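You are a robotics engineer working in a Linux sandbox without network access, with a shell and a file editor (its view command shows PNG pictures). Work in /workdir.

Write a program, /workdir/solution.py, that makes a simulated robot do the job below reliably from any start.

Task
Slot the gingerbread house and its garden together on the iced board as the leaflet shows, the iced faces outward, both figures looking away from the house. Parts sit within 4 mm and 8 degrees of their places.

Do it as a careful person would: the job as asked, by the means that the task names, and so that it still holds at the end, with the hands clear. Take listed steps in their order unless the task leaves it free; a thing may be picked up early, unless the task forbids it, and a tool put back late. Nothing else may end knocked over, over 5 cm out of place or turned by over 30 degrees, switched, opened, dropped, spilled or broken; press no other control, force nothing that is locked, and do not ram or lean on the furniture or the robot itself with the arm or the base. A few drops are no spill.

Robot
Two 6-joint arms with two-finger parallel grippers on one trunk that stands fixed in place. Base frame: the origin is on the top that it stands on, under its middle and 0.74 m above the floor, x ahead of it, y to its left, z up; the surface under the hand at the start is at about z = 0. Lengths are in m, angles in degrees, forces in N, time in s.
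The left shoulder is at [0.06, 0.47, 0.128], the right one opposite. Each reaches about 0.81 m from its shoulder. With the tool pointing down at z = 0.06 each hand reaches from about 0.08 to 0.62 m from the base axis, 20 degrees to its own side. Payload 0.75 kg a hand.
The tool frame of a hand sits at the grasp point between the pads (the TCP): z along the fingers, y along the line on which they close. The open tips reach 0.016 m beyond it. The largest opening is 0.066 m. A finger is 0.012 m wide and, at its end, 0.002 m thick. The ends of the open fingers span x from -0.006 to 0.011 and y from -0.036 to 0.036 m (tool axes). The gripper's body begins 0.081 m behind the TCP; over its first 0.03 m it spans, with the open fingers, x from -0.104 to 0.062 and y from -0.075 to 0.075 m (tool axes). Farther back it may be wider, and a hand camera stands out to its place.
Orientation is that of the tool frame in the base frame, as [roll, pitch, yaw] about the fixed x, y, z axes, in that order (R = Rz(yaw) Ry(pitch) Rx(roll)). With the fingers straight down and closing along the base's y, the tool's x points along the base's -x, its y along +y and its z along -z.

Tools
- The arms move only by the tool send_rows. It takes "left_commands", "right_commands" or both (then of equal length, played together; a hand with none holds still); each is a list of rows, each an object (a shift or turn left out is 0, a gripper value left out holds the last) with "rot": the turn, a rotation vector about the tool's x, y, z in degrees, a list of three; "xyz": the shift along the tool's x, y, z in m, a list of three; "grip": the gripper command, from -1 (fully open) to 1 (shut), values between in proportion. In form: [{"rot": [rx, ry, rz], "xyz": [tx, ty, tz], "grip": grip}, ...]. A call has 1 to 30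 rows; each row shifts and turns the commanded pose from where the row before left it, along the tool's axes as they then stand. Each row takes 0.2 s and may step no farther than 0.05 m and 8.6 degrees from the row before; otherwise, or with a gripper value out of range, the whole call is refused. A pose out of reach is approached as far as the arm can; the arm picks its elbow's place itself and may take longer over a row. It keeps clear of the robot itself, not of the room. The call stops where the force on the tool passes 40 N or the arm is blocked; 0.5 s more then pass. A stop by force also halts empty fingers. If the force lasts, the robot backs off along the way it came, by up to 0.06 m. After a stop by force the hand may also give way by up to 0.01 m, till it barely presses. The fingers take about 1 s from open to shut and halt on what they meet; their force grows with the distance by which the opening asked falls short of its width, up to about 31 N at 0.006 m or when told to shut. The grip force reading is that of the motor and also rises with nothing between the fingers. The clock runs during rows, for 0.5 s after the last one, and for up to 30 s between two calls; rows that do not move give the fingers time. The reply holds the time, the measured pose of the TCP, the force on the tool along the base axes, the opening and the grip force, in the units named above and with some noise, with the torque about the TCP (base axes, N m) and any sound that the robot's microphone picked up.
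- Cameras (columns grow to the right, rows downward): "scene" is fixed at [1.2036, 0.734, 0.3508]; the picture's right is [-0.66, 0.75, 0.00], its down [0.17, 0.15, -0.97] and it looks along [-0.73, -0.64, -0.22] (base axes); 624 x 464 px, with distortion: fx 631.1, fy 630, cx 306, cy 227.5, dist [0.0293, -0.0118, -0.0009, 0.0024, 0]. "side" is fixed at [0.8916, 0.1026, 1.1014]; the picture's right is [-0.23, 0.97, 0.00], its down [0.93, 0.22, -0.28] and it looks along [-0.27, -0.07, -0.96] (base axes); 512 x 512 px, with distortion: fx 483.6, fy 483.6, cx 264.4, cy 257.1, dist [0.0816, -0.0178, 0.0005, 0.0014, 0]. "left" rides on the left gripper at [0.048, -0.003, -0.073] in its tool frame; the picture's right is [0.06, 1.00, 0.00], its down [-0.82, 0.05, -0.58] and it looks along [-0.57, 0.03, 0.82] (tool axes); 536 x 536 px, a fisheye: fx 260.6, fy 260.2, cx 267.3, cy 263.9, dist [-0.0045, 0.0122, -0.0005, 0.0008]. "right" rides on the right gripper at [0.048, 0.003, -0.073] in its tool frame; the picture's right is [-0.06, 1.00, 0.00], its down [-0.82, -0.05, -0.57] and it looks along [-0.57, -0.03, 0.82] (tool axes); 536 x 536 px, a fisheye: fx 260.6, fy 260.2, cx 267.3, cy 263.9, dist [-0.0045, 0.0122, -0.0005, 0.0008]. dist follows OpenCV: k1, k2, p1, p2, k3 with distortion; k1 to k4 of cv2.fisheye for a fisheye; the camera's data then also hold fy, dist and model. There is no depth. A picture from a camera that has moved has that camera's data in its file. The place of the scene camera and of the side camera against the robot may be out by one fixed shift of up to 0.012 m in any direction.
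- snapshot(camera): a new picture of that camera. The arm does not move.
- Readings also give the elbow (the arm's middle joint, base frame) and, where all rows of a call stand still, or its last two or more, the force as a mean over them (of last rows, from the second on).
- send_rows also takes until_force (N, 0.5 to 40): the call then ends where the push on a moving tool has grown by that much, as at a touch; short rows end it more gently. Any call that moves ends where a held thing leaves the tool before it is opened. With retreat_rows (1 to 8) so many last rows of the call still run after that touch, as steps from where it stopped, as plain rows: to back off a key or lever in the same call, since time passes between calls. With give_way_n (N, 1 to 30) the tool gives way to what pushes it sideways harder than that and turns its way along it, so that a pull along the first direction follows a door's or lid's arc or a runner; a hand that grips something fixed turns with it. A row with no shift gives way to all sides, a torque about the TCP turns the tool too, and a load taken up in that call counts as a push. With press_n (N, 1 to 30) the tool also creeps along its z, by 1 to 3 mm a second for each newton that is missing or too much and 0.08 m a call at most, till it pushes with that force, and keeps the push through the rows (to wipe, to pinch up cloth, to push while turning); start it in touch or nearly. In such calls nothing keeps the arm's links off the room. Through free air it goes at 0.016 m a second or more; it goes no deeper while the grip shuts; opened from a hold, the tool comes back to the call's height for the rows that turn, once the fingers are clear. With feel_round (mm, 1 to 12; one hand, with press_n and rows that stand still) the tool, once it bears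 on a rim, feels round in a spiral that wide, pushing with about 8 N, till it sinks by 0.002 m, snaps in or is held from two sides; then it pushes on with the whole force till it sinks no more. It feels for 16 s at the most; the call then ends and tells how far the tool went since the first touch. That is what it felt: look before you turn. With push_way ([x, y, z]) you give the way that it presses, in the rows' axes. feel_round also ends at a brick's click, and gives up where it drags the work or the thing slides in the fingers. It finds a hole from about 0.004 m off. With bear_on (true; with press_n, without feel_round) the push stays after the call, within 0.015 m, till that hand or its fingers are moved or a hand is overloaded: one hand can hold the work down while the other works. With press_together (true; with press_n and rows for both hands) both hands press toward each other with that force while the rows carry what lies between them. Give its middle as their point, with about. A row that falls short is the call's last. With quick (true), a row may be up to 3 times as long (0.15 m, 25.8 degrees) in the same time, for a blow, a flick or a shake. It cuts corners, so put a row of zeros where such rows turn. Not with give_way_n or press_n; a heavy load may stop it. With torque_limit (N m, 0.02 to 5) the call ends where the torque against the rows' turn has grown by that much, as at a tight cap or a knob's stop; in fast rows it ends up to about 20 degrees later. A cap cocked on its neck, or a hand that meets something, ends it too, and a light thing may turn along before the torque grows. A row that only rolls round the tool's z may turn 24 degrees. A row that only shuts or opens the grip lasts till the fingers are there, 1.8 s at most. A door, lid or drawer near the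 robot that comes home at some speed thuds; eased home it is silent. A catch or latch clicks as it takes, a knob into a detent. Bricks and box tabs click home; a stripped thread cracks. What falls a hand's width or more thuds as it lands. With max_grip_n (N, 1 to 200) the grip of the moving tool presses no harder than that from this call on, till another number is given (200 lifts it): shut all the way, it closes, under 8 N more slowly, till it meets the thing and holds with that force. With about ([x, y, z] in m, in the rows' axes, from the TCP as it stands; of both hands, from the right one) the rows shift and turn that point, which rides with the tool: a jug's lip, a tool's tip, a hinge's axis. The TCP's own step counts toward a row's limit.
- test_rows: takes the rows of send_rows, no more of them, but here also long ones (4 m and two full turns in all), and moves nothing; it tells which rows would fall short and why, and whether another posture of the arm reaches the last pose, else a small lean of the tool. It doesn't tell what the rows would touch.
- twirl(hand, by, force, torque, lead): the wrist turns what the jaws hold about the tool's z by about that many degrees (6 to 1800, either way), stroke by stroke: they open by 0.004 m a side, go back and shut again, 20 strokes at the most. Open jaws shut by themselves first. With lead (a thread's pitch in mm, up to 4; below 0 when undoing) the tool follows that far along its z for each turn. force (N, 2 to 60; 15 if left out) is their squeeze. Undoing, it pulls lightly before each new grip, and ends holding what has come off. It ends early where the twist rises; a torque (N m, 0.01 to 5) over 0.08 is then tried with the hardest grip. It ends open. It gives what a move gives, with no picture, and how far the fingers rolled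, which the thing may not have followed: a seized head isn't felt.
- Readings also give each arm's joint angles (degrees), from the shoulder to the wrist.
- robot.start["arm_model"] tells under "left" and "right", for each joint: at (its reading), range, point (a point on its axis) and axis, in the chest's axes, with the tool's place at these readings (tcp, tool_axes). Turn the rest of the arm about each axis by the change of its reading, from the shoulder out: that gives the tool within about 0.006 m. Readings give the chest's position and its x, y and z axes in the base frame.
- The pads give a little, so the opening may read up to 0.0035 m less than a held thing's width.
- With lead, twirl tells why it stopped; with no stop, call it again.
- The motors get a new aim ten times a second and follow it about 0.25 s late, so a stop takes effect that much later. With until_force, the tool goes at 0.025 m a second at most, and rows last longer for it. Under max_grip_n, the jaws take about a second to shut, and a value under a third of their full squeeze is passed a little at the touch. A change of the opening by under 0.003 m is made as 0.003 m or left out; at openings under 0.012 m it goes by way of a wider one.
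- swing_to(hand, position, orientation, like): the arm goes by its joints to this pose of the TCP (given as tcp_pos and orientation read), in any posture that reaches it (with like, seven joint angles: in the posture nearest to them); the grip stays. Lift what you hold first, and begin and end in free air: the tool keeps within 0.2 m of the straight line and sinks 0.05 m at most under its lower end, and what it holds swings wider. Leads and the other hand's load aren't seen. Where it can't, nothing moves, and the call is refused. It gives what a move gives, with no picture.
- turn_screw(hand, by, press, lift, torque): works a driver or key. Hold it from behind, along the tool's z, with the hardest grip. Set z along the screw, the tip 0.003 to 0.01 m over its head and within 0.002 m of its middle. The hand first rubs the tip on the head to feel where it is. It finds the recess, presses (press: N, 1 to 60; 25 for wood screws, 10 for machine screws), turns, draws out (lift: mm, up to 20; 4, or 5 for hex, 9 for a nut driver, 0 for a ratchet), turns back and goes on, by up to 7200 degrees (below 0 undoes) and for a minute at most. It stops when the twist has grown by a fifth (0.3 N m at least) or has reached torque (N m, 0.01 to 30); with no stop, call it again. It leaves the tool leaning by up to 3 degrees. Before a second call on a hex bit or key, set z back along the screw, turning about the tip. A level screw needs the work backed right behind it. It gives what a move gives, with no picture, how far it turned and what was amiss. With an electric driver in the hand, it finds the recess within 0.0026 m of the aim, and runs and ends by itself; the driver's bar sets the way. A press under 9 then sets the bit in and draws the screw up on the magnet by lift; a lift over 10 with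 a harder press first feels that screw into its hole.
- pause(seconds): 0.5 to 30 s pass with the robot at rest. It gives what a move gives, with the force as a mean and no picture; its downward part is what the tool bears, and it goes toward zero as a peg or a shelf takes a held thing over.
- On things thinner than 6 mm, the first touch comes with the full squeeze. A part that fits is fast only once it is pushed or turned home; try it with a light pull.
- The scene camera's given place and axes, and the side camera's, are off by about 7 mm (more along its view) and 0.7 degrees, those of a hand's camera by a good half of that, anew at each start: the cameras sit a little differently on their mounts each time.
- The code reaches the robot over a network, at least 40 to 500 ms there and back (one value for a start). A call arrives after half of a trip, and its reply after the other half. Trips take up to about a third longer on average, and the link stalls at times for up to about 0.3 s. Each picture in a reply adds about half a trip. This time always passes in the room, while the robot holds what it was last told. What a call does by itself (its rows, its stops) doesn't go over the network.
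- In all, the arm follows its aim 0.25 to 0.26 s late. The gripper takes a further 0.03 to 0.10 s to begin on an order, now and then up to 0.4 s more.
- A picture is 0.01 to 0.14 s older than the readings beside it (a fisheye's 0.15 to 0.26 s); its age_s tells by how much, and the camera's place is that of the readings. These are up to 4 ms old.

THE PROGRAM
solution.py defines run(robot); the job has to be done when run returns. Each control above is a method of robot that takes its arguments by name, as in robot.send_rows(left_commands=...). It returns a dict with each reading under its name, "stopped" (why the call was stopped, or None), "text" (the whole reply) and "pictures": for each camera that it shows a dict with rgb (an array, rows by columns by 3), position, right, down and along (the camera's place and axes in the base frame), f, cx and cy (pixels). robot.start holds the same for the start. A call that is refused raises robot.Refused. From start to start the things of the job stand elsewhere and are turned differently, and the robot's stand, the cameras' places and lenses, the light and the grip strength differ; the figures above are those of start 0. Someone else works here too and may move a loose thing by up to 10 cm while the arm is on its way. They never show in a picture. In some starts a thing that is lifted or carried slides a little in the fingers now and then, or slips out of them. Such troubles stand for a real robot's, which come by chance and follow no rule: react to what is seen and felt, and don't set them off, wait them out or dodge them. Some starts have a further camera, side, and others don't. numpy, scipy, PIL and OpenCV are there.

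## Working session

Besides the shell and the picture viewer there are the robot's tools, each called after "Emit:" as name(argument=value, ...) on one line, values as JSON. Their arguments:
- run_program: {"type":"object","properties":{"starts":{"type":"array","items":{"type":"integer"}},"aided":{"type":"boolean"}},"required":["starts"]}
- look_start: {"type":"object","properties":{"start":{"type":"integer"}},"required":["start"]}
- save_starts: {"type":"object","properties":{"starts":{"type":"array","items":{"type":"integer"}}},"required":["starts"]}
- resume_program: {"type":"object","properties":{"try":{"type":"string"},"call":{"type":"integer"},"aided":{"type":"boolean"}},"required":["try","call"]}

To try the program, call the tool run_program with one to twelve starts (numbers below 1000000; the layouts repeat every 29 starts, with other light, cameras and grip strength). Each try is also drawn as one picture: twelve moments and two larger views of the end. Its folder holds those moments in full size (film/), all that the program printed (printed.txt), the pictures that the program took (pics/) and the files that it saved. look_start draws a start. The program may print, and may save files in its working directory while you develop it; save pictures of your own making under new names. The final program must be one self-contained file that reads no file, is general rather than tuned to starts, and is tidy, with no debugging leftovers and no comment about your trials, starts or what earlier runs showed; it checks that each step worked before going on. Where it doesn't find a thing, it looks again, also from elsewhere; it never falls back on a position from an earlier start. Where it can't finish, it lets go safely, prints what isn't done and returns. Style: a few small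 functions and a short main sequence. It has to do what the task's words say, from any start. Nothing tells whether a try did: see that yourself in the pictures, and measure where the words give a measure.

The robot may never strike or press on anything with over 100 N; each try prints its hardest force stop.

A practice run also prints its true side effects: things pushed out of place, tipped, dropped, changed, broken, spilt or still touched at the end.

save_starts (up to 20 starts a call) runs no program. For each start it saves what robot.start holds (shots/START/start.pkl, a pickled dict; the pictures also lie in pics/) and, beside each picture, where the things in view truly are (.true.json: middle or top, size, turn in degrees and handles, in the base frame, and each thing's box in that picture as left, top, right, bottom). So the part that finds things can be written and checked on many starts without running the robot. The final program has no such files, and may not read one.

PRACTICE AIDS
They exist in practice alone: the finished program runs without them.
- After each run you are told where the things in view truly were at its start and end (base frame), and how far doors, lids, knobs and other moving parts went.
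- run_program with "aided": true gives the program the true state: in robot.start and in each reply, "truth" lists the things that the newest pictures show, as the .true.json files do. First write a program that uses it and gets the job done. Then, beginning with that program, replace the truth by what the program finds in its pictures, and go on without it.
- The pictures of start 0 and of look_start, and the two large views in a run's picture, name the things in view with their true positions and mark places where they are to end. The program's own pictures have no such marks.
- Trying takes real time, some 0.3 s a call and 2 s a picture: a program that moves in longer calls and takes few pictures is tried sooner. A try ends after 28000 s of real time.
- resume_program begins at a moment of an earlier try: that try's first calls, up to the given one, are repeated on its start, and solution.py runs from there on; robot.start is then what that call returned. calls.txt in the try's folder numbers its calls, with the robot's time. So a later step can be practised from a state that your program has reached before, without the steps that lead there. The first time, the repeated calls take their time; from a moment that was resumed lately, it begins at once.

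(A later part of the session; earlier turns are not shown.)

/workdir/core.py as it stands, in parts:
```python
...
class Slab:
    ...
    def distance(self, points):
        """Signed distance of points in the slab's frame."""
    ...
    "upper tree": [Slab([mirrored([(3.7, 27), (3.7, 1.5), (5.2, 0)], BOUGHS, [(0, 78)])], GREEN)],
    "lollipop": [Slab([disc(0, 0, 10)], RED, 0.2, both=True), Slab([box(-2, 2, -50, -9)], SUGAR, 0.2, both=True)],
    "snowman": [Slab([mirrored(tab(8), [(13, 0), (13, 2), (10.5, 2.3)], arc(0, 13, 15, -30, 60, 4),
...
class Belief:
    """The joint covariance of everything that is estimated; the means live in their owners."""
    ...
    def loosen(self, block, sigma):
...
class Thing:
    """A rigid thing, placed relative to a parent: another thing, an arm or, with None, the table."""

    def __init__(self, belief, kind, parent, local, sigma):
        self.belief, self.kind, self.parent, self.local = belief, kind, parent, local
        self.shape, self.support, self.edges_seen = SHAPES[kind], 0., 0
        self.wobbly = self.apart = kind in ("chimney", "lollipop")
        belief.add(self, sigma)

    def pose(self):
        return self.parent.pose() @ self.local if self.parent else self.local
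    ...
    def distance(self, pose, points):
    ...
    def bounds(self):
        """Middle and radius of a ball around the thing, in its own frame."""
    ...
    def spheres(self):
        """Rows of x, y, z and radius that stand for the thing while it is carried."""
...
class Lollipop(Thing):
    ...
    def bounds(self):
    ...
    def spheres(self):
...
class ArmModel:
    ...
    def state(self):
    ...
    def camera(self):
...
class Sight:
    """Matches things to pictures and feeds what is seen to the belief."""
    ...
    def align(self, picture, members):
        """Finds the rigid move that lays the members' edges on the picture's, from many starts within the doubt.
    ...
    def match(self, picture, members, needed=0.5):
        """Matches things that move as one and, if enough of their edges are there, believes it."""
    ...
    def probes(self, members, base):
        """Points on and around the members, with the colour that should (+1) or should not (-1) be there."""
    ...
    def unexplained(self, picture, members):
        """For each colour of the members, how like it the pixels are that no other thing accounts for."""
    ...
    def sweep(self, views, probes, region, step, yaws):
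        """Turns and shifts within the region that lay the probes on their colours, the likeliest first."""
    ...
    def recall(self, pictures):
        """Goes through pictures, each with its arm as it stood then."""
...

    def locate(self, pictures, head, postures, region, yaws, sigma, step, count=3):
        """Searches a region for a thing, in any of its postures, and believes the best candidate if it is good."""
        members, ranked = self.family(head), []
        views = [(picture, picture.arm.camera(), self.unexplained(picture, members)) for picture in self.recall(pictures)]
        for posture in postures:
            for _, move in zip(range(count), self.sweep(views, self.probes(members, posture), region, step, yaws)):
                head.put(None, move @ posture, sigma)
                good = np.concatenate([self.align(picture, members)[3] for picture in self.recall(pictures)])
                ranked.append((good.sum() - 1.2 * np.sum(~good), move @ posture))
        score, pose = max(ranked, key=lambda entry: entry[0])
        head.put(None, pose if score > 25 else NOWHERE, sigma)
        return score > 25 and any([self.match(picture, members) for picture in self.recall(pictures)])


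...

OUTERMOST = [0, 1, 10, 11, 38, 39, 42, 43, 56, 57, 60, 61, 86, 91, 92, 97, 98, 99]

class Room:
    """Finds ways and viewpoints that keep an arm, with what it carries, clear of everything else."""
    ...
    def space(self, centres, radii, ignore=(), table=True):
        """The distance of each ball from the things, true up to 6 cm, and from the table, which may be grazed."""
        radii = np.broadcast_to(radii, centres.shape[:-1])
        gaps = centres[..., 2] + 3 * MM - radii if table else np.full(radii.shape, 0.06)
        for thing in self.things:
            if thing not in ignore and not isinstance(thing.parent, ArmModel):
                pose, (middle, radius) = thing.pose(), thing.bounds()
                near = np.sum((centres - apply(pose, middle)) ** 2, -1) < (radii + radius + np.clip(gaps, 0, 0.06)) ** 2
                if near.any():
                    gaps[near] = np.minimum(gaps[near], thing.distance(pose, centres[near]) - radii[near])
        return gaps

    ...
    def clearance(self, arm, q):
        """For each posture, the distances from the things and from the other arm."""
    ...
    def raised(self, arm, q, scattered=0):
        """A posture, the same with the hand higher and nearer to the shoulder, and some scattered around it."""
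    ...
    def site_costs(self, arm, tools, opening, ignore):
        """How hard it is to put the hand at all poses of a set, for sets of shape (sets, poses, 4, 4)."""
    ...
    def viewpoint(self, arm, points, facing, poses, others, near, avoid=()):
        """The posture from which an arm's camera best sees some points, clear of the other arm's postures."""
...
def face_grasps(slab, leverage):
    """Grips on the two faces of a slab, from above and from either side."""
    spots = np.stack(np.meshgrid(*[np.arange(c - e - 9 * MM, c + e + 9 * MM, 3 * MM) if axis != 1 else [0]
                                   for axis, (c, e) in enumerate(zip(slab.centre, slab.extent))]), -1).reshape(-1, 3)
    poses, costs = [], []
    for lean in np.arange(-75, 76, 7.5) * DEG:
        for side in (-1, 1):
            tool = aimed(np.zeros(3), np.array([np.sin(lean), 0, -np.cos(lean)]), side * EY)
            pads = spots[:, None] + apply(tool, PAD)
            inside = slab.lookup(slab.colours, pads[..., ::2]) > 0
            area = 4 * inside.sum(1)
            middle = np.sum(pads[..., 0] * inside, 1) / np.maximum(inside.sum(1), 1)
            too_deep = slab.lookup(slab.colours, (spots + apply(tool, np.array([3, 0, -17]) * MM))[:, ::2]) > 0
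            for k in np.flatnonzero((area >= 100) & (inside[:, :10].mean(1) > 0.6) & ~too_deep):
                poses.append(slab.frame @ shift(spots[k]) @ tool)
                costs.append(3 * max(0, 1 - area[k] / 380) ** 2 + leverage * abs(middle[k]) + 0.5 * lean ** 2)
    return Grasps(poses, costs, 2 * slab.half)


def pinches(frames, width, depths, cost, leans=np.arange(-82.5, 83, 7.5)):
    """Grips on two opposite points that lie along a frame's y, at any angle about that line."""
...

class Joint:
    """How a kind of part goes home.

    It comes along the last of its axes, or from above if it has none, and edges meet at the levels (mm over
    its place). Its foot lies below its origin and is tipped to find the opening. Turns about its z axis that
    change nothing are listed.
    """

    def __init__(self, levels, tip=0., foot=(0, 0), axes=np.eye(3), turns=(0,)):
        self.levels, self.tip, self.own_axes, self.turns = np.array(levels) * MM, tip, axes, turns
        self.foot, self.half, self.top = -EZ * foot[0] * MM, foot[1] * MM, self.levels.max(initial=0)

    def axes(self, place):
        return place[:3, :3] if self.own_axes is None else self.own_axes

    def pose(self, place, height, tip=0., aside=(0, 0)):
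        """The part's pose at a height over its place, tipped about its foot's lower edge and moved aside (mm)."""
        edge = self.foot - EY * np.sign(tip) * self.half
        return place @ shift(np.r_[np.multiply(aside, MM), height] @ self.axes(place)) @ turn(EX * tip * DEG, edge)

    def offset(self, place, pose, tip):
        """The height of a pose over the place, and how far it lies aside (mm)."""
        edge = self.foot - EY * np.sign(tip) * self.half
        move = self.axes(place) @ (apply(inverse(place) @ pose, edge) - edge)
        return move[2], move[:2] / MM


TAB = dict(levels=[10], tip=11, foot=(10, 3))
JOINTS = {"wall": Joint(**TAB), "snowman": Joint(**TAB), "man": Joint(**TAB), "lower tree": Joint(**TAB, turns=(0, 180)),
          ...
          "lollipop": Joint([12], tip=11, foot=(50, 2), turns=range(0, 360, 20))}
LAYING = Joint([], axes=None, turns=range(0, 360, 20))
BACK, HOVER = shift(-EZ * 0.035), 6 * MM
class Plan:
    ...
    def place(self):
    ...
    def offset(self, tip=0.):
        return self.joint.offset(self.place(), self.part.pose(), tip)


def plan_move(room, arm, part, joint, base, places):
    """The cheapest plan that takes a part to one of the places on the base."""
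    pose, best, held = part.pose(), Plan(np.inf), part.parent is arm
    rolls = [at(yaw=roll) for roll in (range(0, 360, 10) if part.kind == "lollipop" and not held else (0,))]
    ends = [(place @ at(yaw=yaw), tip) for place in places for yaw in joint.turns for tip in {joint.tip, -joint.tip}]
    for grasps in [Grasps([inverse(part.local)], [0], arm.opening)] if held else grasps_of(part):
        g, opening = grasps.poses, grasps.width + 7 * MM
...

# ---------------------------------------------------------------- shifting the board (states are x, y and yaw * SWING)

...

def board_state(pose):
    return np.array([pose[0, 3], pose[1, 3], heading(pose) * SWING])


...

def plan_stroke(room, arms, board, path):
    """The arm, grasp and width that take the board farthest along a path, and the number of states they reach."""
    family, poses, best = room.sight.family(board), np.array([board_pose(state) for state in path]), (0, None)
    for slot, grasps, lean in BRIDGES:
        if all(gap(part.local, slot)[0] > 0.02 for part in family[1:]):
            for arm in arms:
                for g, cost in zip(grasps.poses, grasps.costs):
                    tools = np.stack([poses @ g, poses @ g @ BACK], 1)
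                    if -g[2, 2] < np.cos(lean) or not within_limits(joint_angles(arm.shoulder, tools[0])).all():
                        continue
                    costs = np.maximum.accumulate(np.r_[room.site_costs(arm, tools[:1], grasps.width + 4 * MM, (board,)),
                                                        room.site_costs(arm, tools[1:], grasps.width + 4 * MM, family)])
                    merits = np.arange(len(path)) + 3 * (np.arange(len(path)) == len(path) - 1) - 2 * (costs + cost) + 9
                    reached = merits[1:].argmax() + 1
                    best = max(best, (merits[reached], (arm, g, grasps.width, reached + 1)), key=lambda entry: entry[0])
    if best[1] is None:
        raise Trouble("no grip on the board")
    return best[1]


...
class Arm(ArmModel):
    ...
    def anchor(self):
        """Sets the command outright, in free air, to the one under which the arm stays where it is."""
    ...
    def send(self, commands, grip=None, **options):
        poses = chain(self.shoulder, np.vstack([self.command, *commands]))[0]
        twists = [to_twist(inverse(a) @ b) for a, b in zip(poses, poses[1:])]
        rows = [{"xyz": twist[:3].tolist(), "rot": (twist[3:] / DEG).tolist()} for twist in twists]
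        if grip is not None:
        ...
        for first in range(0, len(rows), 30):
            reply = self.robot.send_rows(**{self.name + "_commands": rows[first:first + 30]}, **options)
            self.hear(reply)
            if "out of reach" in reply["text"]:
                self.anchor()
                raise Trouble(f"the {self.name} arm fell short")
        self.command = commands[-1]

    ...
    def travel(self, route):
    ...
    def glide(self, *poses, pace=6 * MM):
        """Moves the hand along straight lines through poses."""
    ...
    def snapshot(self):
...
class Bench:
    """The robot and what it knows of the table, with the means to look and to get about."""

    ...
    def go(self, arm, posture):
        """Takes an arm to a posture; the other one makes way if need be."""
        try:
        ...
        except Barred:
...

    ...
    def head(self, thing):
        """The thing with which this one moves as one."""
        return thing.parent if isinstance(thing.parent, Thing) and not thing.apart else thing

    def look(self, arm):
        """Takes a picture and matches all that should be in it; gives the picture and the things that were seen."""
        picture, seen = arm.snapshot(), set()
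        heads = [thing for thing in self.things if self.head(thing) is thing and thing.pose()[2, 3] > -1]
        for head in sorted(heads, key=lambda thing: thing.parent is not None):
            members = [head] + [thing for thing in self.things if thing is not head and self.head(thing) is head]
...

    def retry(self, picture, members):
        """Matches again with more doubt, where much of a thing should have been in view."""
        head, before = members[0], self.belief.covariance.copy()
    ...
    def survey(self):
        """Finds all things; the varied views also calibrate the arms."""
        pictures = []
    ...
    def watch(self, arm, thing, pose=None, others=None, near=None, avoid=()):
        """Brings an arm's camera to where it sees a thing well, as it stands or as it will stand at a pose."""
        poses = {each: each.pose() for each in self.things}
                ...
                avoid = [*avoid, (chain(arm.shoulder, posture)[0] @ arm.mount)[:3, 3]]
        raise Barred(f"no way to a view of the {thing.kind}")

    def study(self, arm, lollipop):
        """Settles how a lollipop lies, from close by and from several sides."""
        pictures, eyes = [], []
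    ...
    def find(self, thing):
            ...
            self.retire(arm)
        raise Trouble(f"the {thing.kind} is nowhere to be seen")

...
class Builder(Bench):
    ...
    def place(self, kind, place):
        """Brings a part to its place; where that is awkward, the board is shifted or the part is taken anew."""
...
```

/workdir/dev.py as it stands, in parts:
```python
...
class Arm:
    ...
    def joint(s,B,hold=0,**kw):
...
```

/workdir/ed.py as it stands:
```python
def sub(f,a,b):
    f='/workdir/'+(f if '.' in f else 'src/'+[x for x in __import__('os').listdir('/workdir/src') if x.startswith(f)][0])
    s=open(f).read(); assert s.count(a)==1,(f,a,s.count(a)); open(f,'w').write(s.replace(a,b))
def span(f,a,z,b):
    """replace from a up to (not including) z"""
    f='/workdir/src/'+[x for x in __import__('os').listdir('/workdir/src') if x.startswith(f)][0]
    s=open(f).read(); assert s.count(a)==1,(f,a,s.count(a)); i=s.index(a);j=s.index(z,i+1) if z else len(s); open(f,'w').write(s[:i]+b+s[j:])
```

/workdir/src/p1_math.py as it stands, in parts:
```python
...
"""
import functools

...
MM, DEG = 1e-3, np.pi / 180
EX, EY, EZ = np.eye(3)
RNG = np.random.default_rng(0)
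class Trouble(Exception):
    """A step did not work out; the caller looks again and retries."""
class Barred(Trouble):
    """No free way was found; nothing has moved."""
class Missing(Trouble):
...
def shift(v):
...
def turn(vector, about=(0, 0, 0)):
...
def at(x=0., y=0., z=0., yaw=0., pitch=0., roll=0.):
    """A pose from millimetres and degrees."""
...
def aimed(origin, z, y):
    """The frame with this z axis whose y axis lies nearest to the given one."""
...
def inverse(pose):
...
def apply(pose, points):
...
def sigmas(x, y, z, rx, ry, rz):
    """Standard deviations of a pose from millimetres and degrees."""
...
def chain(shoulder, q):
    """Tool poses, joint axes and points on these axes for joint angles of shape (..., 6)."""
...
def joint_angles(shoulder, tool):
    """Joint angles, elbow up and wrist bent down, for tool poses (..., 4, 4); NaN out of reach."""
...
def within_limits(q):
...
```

View /workdir/w/show.png

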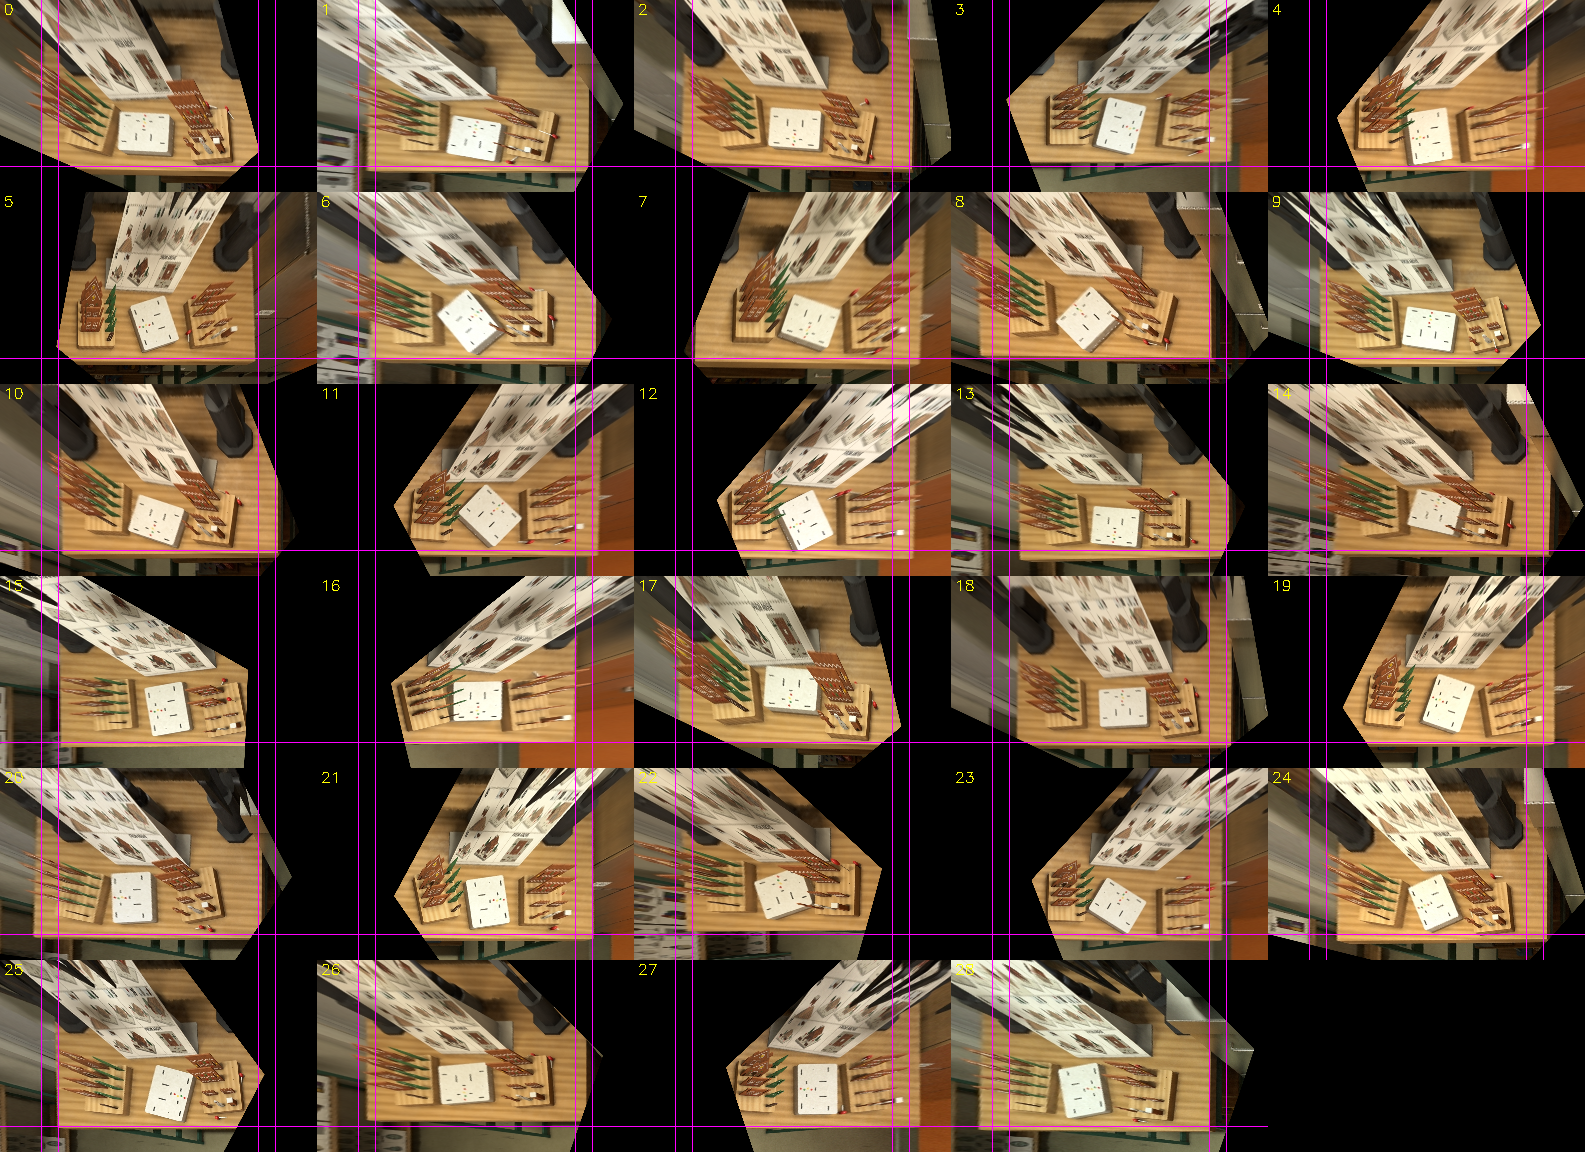

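```bash
cd /workdir; ls runs/032_start35 | grep -v look; ls runs/032_start35/pics | tail -4; ls runs/032_start35/film; cat runs/032_start35/pics/$(ls runs/032_start35/pics | grep json | tail -1) | head -c 300; echo; python - <<'E'
import glob,re
for f in sorted(glob.glob('/workdir/runs/032*/log.txt')):
    o=[];k=None
    for l in open(f):
        if l.startswith('MOVE'): k=l.split()[1][:2]
        if l.startswith('   inhand'):
            v=[float(x) for x in re.findall(r'-?\d+\.\d',l)[:6]]
            if max(map(abs,v[:3]))>2.5 or max(map(abs,v[3:]))>2.5: o.append('%s%s'%(k,v))
    print(f[-10:-8],' '.join(o).replace(', ',' '))
E
```

```text
calls.txt
end.pkl
film
film.png
log.txt
pics
printed.txt
solution.py
993_right.json
993_right.png
997_right.json
997_right.png
00_0s.png
01_50s.png
02_137s.png
03_225s.png
04_353s.png
05_547s.png
06_843s.png
07_1042s.png
08_1286s.png
09_1584s.png
10_2162s.png
11_2456s.png
{"position": [0.39, -0.3032, 0.1227], "right": [-0.9989, 0.0011, 0.0472], "down": [0.0395, 0.5701, 0.8207], "along": [-0.026, 0.8215, -0.5695], "f": 260.6, "cx": 267.3, "cy": 263.9, "fy": 260.2, "dist": [-0.0045, 0.0122, -0.0005, 0.0008], "model": "fisheye", "age_s": 0.233}
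30 lo[-0.0 0.1 -3.0 0.0 0.2 0.1] up[2.2 0.2 -3.1 0.1 0.3 0.0]
31 wi[-0.1 0.2 4.2 -0.1 3.1 0.1]
33 ch[-0.7 0.5 -3.2 0.3 -0.1 0.8] fe[1.0 0.2 -3.8 0.1 0.0 -0.3] ch[-0.4 -0.5 -1.6 0.4 2.9 -0.1]
34 
35 do[-2.5 0.1 -3.3 -0.0 0.3 0.1] ro[-1.4 0.2 -3.3 -0.1 -6.1 -0.2] ro[1.2 0.2 -1.1 -1.0 -4.2 -0.2] lo[-0.1 -0.8 -1.1 -3.6 -0.5 1.2] ma[0.8 0.2 4.8 0.1 3.0 0.3]
37 
38 do[1.2 0.3 3.9 -0.2 -0.4 0.1] ro[1.1 0.2 -3.1 -0.1 0.1 0.1]
39 lo[0.2 -0.2 0.1 -0.3 -1.3 3.3]
```

```bash
cd /workdir; cp -r src w/src_v1; cat > /tmp/e1.py <<'E'
import sys;sys.path.insert(0,'/workdir')
from ed import *
# ---- belief
sub('p3','''        self.shape, self.support, self.edges_seen = SHAPES[kind], 0., 0
''','''        self.shape, self.place = SHAPES[kind], None
        self.support, self.edges_seen, self.misses = 0., 0, 0
''')
sub('p3','''    """A rigid thing, placed relative to a parent: another thing, an arm or, with None, the table."""
''','''    """A rigid thing, posed relative to a parent: another thing, an arm or, with None, the table.

    A fitted part knows its place on the board. A thing that may move on its parent is matched apart from it.
    """
''')
# ---- vision
span('p4','    def locate(self, pictures, head',None,'''    def choose(self, pictures, head, parent, candidates, sigma):
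        """Believes the candidate for a thing's pose that fits the pictures best, if it fits them well."""
        members, before, scores = self.family(head), (head.parent, head.local), []
        for local in candidates:
            head.put(parent, local, sigma)
            good = np.concatenate([self.align(picture, members)[3] for picture in self.recall(pictures)])
            scores.append(good.sum() - 1.2 * np.sum(~good))
        head.put(parent, candidates[np.argmax(scores)], sigma)
        if max(scores) > 25 and any([self.match(picture, members) for picture in self.recall(pictures)]):
            head.misses = 0
            return True
        head.put(*before, sigma)
        return False

    def locate(self, pictures, head, postures, region, yaws, sigma, step, count=3):
        """Searches a region for a thing in any of its postures."""
        members = self.family(head)
        views = [(picture, picture.arm.camera(), self.unexplained(picture, members)) for picture in self.recall(pictures)]
        candidates = [move @ posture for posture in postures for _, move
                      in zip(range(count), self.sweep(views, self.probes(members, posture), region, step, yaws))]
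        return self.choose(pictures, head, None, candidates, sigma)
''')
# ---- planning
sub('p5','''        """The distance of each ball from the things, true up to 6 cm, and from the table, which may be grazed."""
        radii = np.broadcast_to(radii, centres.shape[:-1])
        gaps = centres[..., 2] + 3 * MM - radii if table else np.full(radii.shape, 0.06)
''','''        """The distance of each ball from the things, true up to 6 cm, and from the bounds of the space over the table."""
        radii = np.broadcast_to(radii, centres.shape[:-1])
        gaps = (BOUNDS[:, 3] - centres @ BOUNDS[:, :3].T).min(-1) - radii if table else np.full(radii.shape, 0.06)
''')
sub('p5','''OUTERMOST = [0,''','''# Planes that bound the arms' space: the table top, which may be grazed, and the room's furniture all round.
BOUNDS = np.array([(0, 0, -1, 0.003), (0, 0, 1, 0.7), (-1, 0, 0, 0.14), (1, 0, 0, 0.86), (-0.25, 1, 0, 0.57), (-0.25, -1, 0, 0.57)])
OUTERMOST = [0,''')
sub('p5','''                costs.append(3 * max(0, 1 - area[k] / 380) ** 2 + leverage * abs(middle[k]) + 0.5 * lean ** 2)
''','''                hidden = area[k] * MM ** 2 / (np.count_nonzero(slab.colours) * slab.cell ** 2)
                costs.append(3 * max(0, 1 - area[k] / 380) ** 2 + 3 * max(0, hidden - 0.25) + leverage * abs(middle[k])
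                             + 0.5 * lean ** 2)
''')
span('p5','class Joint:','    def axes(self','''class Joint:
    """How a kind of part goes home.

    It comes along the last of its axes, or from above if it has none, and edges meet at the levels (mm over
    its place). Its foot lies below its origin, has a half thickness and a half length, and is tipped to find
    the opening. Turns about its z axis that change nothing are listed.
    """

    def __init__(self, levels, tip=0., foot=(0, 0, 0), axes=np.eye(3), turns=(0,)):
        self.levels, self.tip, self.own_axes, self.turns = np.array(levels) * MM, tip, axes, turns
        self.foot, self.half, self.top = -EZ * foot[0] * MM, foot[1] * MM, self.levels.max(initial=0)
        self.ends = self.foot + np.outer((-1, 1), EX) * foot[2] * MM

''')
span('p5','TAB = dict(','LAYING = ','''TAB, EITHER_WAY = dict(levels=[10], tip=11, foot=(10, 3, 8)), (0, 180)
JOINTS = {"wall": Joint([10], 11, (10, 3, 20)), "snowman": Joint(**TAB), "man": Joint(**TAB),
          "door": Joint(**TAB, turns=EITHER_WAY), "fence": Joint(**TAB, turns=EITHER_WAY),
          "door gable": Joint([56, 28], foot=(0, 0, 42)), "window gable": Joint([56, 28], foot=(0, 0, 42)),
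          "lower tree": Joint(**TAB, turns=EITHER_WAY), "upper tree": Joint([54, 27], turns=EITHER_WAY),
          "roof": Joint([11], foot=(0, 0, 42), axes=np.array([EX, EZ, -EY])), "chimney": Joint([7], turns=EITHER_WAY),
          "lollipop": Joint([12], 11, (50, 2, 0), turns=range(0, 360, 20))}
RACK_JOINTS = JOINTS | {kind: Joint([12], 11, (depth, 3, 25))
                        for kind, depth in (("door gable", 0), ("window gable", 0), ("upper tree", 0), ("roof", 42))}
''')
sub('p5','''        return self.joint.offset(self.place(), self.part.pose(), tip)
''','''        return self.joint.offset(self.place(), self.part.pose(), tip)

    def axis(self):
        return self.place()[:3, :3] @ self.joint.axes(self.place())[2]

    def highest(self):
        """How far the higher end of the part's foot lies over its place."""
        return ((apply(self.part.pose(), self.joint.ends) - apply(self.place(), self.joint.ends)) @ self.axis()).max()
''')
span('p5','# ---------------------------------------------------------------- shifting the board','def board_state(','''# ---------------------------------------------------------------- shifting the board or a rack

# A state holds x, y and the yaw times this length.
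SWING = 0.14


def bridge(x, slot, edge, lean, cost):
    """A slot, the grips with one finger in it and the other outside an edge, and how far they may lean."""
    side = slot + 3.4 * np.sign(edge)
    return at(x, slot), pinches([at(x, (side + edge) / 2, -4)], abs(edge - side), (2,), cost), lean * DEG


BRIDGES = {"board": [bridge(side * x, *rest) for x, *rest in ((95, -90, -110, 46, 1.5), (108, 60, 110, 23, 0)) for side in (-1, 1)],
           "rack": [bridge(0, 100, 140, 23, 0)]}


def flat_pose(thing, state):
    return shift((state[0], state[1], 2 * thing.shape[0].half)) @ turn(EZ * state[2] / SWING)


''')
sub('p5','''def board_state(pose):''','''def flat_state(pose):''')
span('p5','def plan_stroke(',None,'''def plan_stroke(room, arms, thing, path):
    """The arm, grasp and width that take a thing farthest along a path, and the number of states they reach."""
    family, poses, best = room.sight.family(thing), np.array([flat_pose(thing, state) for state in path]), (0, None)
    for slot, grasps, lean in BRIDGES[thing.kind]:
        if all(part.distance(part.local, slot[None, :3, 3])[0] > 8 * MM for part in family[1:]):
            for arm in arms:
                for g, cost in zip(grasps.poses, grasps.costs):
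                    tools = np.stack([poses @ g, poses @ g @ BACK], 1)
                    if -g[2, 2] < np.cos(lean) or not within_limits(joint_angles(arm.shoulder, tools[0])).all():
                        continue
                    costs = np.maximum.accumulate(np.r_[room.site_costs(arm, tools[:1], grasps.width + 4 * MM, (thing,)),
                                                        room.site_costs(arm, tools[1:], grasps.width + 4 * MM, family)])
                    merits = np.arange(len(path)) + 3 * (np.arange(len(path)) == len(path) - 1) - 2 * (costs + cost) + 9
                    reached = merits[1:].argmax() + 1
                    best = max(best, (merits[reached], (arm, g, grasps.width, reached + 1)), key=lambda entry: entry[0])
    if best[1] is None:
        raise Barred(f"no grip on the {thing.kind}")
    return best[1]
''')
# ---- arm
sub('p6','''            reply = self.robot.send_rows(**{self.name + "_commands": rows[first:first + 30]}, **options)
''','''            try:
                reply = self.robot.send_rows(**{self.name + "_commands": rows[first:first + 30]}, **options)
            except self.robot.Refused as refusal:
                self.anchor()
                raise Trouble(f"the {self.name} arm's move was refused: {refusal}") from refusal
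''')
E
python /tmp/e1.py
cat > src/p7_job.py <<'E'


# ---------------------------------------------------------------- looking about

FOUND, SEATED = sigmas(8, 8, 0.4, 0.05, 0.05, 3), sigmas(0.4, 0.4, 0.15, 0.4, 0.15, 0.8)
FLAT_DOUBT, FREE_DOUBT = sigmas(1, 1, 0, 0, 0, 0.4), sigmas(1, 1, 1, 1.5, 1.5, 1.5)
ALL_ROUND = np.arange(0, 360, 6) * DEG
LOLLIPOP_POSTURES = [at(z=10, pitch=81), at(z=10, pitch=108), at(z=10, pitch=128), at(z=29, pitch=81), at(z=58)]
LOLLIPOP_DOUBT = sigmas(2, 2, 2, 5, 7, 0.1)

# Poses of the left hand from which it surveys its half of the table; the right hand mirrors them.
SURVEY = [(420, 330, 270, 0, 0, 0), (450, 250, 270, -80, 0, 0), (450, 130, 240, -70, 20, -70), (500, 200, 250, -135, 10, -80),
          (550, 330, 220, -160, 10, 0), (420, 480, 220, -50, 25, -60), (450, 280, 220, 40, 20, 30)]


def survey_pose(side, x, y, z, looking, tilt, toward):
    axis = apply(at(yaw=side * toward, pitch=-tilt), -EZ)
    return aimed(np.array([x, side * y, z]) * MM, axis, np.cross(at(yaw=side * looking)[:3, 0], axis))


def fallen_postures(part):
    """How a part may lie about its middle: on the table, on the board or a rack, or across their edge."""
    if part.kind == "lollipop":
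        return LOLLIPOP_POSTURES
    middle = shift(-part.bounds()[0])
    if part.kind == "chimney":
        lying = [(15, at()), (18, at(roll=180)), (12.5, at(roll=90)), (15.5, at(pitch=90))]
        return [at(z=top + height) @ side @ middle for top in (0, 19) for height, side in lying]
    slope = np.degrees(np.arcsin(20 * MM / part.shape[0].size))
    heights = [at(z=3.1), at(z=22)] + [at(z=13, **{axis: way * slope}) for axis in ("pitch", "roll") for way in (-1, 1)]
    return [height @ at(roll=face) @ middle for height in heights for face in (-90, 90)]


class Bench:
    """The robot and what it knows of the table, with the means to look and to get about."""

    def __init__(self, robot):
        self.belief, self.things = Belief(), []
        self.left, self.right = self.arms = [Arm(robot, self.belief, name) for name in ("left", "right")]
        self.left.partner, self.right.partner = self.right, self.left
        self.sight = Sight(self.belief, self.arms, self.things)
        self.room = Room(self.sight)
        self.board, self.leaflet = self.add("board"), self.add("leaflet")
        self.racks = {arm: self.add("rack") for arm in self.arms}
        for arm, rack in self.racks.items():
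            self.things += [Thing(self.belief, kind, rack, local, SEATED * (3 if kind == "chimney" else 1))
                            for kind, local in RACKS[arm.name]]
        self.lollipops = [self.add("lollipop") for _ in range(2)]
        self.bases = [self.board, *self.racks.values()]

    def add(self, kind):
        self.things.append((Lollipop if kind == "lollipop" else Thing)(self.belief, kind, None, NOWHERE, FOUND))
        return self.things[-1]

    def load(self, arm):
        return next((thing for thing in self.things if thing.parent is arm), None)

    def go(self, arm, posture):
        """Takes an arm to a posture; the other one makes way if need be."""
        try:
            route = self.room.route(arm, arm.state()[0], posture)
        except Barred:
            arm.partner.travel(self.room.route(arm.partner, arm.partner.state()[0], arm.partner.rest))
            route = self.room.route(arm, arm.state()[0], posture)
        arm.travel(route)

    def retire(self, arm):
        if np.abs(arm.state()[0] - arm.rest).max() > 5 * DEG:
            self.go(arm, arm.rest)

    def back_off(self, arm):
        """Takes a hand that is close to something the short way that frees it most."""
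        if self.room.clearance(arm, arm.state()[0][None])[0, 0] < 10 * MM:
            ways = [np.linspace(arm.state()[0], q, 9)[1:] for q in self.room.raised(arm, arm.state()[0])[1:]]
            gaps = [self.room.clearance(arm, way).min(1).clip(max=15 * MM) for way in ways]
            if ways:
                arm.travel([arm.state()[0], ways[np.argmax([2 * each.min() + each[-1] for each in gaps])][-1]])

    def head(self, thing):
        """The thing with which this one moves as one."""
        return thing.parent if isinstance(thing.parent, Thing) and not thing.apart else thing

    def lodge(self, part):
        """Ties a loose part to whatever lies under it."""
        pose = part.pose()
        under = apply(pose, part.shape[0].centre)[None] * (1, 1, 0) + EZ * 0.01
        base = next((base for base in self.bases if base.distance(base.pose(), under)[0] < 0), None)
        part.put(base, inverse(base.pose()) @ pose if base else pose, FREE_DOUBT)
        part.place, part.apart = None, True

    def look(self, arm):
        """Takes a picture and matches all that should be in it; gives the picture and the things that were seen.

        A thing that should have shown plainly and did not counts a miss.
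        """
        picture, seen = arm.snapshot(), set()
        heads = [thing for thing in self.things if self.head(thing) is thing and thing.pose()[2, 3] > -1]
        for head in sorted(heads, key=lambda thing: thing.parent is not None):
            members = [head] + [thing for thing in self.things if thing is not head and self.head(thing) is head]
            self.belief.loosen(head.block, FREE_DOUBT * 0.3 if head.apart else FLAT_DOUBT * 0.1 * (head.parent is None))
            if self.sight.match(picture, members) or self.retry(picture, members):
                seen |= {thing for thing in members if thing is head or thing.support > 0.4 and thing.edges_seen > 10}
                for thing in members:
                    thing.misses = 0 if thing in seen else thing.misses + (thing.edges_seen >= 40)
            else:
                edges = sum(thing.edges_seen for thing in members)
                head.misses += edges >= 40 and sum(thing.edges_seen * thing.support for thing in members) < 0.45 * edges
        return picture, seen

    def retry(self, picture, members):
        """Matches again with more doubt, where much of a thing should have been in view."""
        head, before = members[0], self.belief.covariance.copy()
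        if sum(thing.edges_seen for thing in members) < 40 or head is self.leaflet:
            return False
        self.belief.loosen(head.block, FLAT_DOUBT * 7 if head in self.bases else FREE_DOUBT * 4)
        if self.sight.match(picture, members, 0.65):
            return True
        self.belief.covariance = before
        return False

    def confirm(self, things, *arms):
        """Looks with the arms' cameras and tells whether all the things were seen; none may plainly be absent."""
        watched = [self.head(thing) for thing in things] + things
        for thing in watched:
            thing.misses = 0
        seen = set().union(*[self.look(arm)[1] for arm in arms])
        for thing in watched:
            if thing.misses and thing not in seen:
                raise Missing(thing)
        return seen >= set(things)

    def locate(self, pictures, thing, region=((0.2, 0.76), (-0.62, 0.62))):
        if thing is self.board:
            search = [at(z=18)], ((0.3, 0.7), (-0.3, 0.3)), ALL_ROUND, FOUND, 4 * MM
        elif thing is self.leaflet:
            search = [at()], ((0.15, 0.45), (-0.25, 0.25)), ALL_ROUND[10:21], sigmas(8, 8, 1, 0.5, 0.1, 3), 8 * MM, 5
        elif thing.kind == "rack":
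            side = 1 if thing is self.racks[self.left] else -1
            search = [at(z=20)], ((0.33, 0.68), sorted((side * 0.12, side * 0.58))), ALL_ROUND[8:23], FOUND, 4 * MM
        elif thing.kind == "lollipop":
            search = LOLLIPOP_POSTURES, region, ALL_ROUND, LOLLIPOP_DOUBT, 2.5 * MM
        else:
            search = fallen_postures(thing), region, ALL_ROUND, FREE_DOUBT * 3, 3 * MM, 2
        return self.sight.locate(pictures, thing, *search)

    def survey(self):
        """Finds all things; the varied views also calibrate the arms."""
        pictures = []
        for arm in self.arms:
            above = shift(np.maximum((0.33, 0, 0.27) - arm.pose()[:3, 3], 0) * (1, 0, 1)) @ arm.pose()
            arm.anchor()
            arm.glide(above, pace=0.03)
            arm.travel([arm.q, arm.rest])
        for arm in self.arms:
            for number, view in enumerate(SURVEY):
                arm.travel([arm.q, arm.posture(survey_pose(arm.side, *view))])
                pictures.append(self.look(arm)[0])
                for thing in (self.racks[arm], self.board)[:1 + (number > 0)]:
                    if thing.local is NOWHERE:
                        self.locate(pictures[-1:], thing)
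            arm.travel([arm.q, arm.rest])
        self.locate(pictures, self.leaflet)
        for lollipop in self.lollipops:
            self.locate(pictures[:len(SURVEY)], lollipop)
        for thing in (*self.bases, self.leaflet):
            if thing.local is NOWHERE and not self.find(thing) and thing is not self.leaflet:
                raise Trouble(f"the {thing.kind} is nowhere to be seen")
        return True

    def watch(self, arm, thing, pose=None, others=None, near=None, avoid=()):
        """Brings an arm's camera to where it sees a thing well, as it stands or as it will stand at a pose."""
        poses = {each: each.pose() for each in self.things}
        poses[thing] = thing.pose() if pose is None else pose
        rows = thing.spheres() if thing not in self.bases else np.c_[RNG.uniform(-0.1, 0.1, (60, 2)), np.zeros(60)]
        points = apply(poses[thing], rows[::len(rows) // 60 + 1, :3])
        others = arm.partner.state()[0][None] if others is None else np.array(others)
        facing = poses[thing][:3, 2 if thing in self.bases else 1] * (0.3 if thing.kind == "lollipop" else 1)
        for _ in range(3):
            posture = self.room.viewpoint(arm, points, facing, poses, others, arm.q if near is None else near, avoid)
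            try:
                return self.go(arm, posture)
            except Barred:
                avoid = [*avoid, (chain(arm.shoulder, posture)[0] @ arm.mount)[:3, 3]]
        raise Barred(f"no way to a view of the {thing.kind}")

    def views(self, arm, thing, count):
        """Takes an arm's camera to one view of a thing after the other, as far as it gets there."""
        eyes = []
        for _ in range(count):
            with contextlib.suppress(Barred):
                self.watch(arm, thing, avoid=eyes)
                eyes.append(arm.camera()[:3, 3])
                yield arm

    def overviews(self, arms):
        """Takes the cameras over the whole table, never twice to the same spots."""
        for arm in arms:
            for view in SURVEY:
                with contextlib.suppress(Barred):
                    self.go(arm, arm.posture(survey_pose(arm.side, *(view + RNG.uniform(-1, 1, 6) * (20, 20, 0, 15, 5, 15)))))
                    yield arm
            self.retire(arm)

    def nearest_arms(self, thing):
        return sorted(self.arms, key=lambda arm: -arm.side * thing.pose()[1, 3])

    def study(self, lollipop):
        """Settles how a lollipop lies, from close by and from several sides."""
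        if lollipop.local is NOWHERE:
            raise Missing(lollipop)
        pictures = [self.look(arm)[0] for arm in self.views(self.nearest_arms(lollipop)[0], lollipop, 3)]
        region = lollipop.pose()[:2, 3:] + (-0.02, 0.02)
        if not pictures or not self.sight.locate(pictures, lollipop, LOLLIPOP_POSTURES, region, ALL_ROUND, LOLLIPOP_DOUBT, 1.2 * MM):
            raise Missing(lollipop)

    def find_in_hand(self, part):
        """Sees how a part has turned between the fingers."""
        pad = np.array([3, 0, 5]) * MM
        for arm in self.views(part.parent.partner, part, 3):
            picture, seen = self.look(arm)
            turned = [turn(EY * angle * DEG, pad) @ part.local for angle in range(-75, 76, 15)]
            if part in seen or self.sight.choose([picture], part, part.parent, turned, FREE_DOUBT * 4):
                return True
        return False

    def find_part(self, pictures, part, region):
        """Searches for a part near where it was, in the racks' slots and lying about."""
        upright = [part.pose()] + [self.racks[arm].pose() @ local @ at(yaw=yaw) for arm in self.arms
                                   for local in RACK_SLOTS[arm.name].get(part.kind, ()) for yaw in (0, 180)]
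        rows = part.spheres()
        free = [pose for pose in upright[1:] if self.room.space(apply(pose, rows[:, :3]), 0., (part, *self.bases), False).min() > 0]
        if self.sight.choose(pictures, part, None, upright[:1] + free, FREE_DOUBT * 4) or self.locate(pictures, part, region):
            self.lodge(part)
            return True
        return False

    def find(self, thing):
        """Searches for a thing that is not where it was: a small one first from close by, then from all over."""
        if thing.parent in self.arms:
            return self.find_in_hand(thing)
        arms, pictures, large = self.nearest_arms(thing), [], thing in (*self.bases, self.leaflet)
        close = self.views(arms[0], thing, 0 if large or thing.local is NOWHERE else 2)
        for arm in itertools.chain(close, self.overviews(arms)):
            picture, seen = self.look(arm)
            pictures.append(picture)
            reach = 0.1 * len(pictures) if thing.local is not NOWHERE else 1
            region = np.clip(thing.pose()[:2, 3:] + (-reach, reach), [[0.15], [-0.65]], [[0.76], [0.65]])
            if thing in seen or len(pictures) > 1 and (self.locate(pictures[-2:], thing) if large
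                                                       else self.find_part(pictures[-2:], thing, region)):
                return True
        thing.misses = 0
        return False
E
sed -i 's/^import functools$/import contextlib\nimport functools\nimport itertools/' src/p1_math.py
```

```text
(no output)
```

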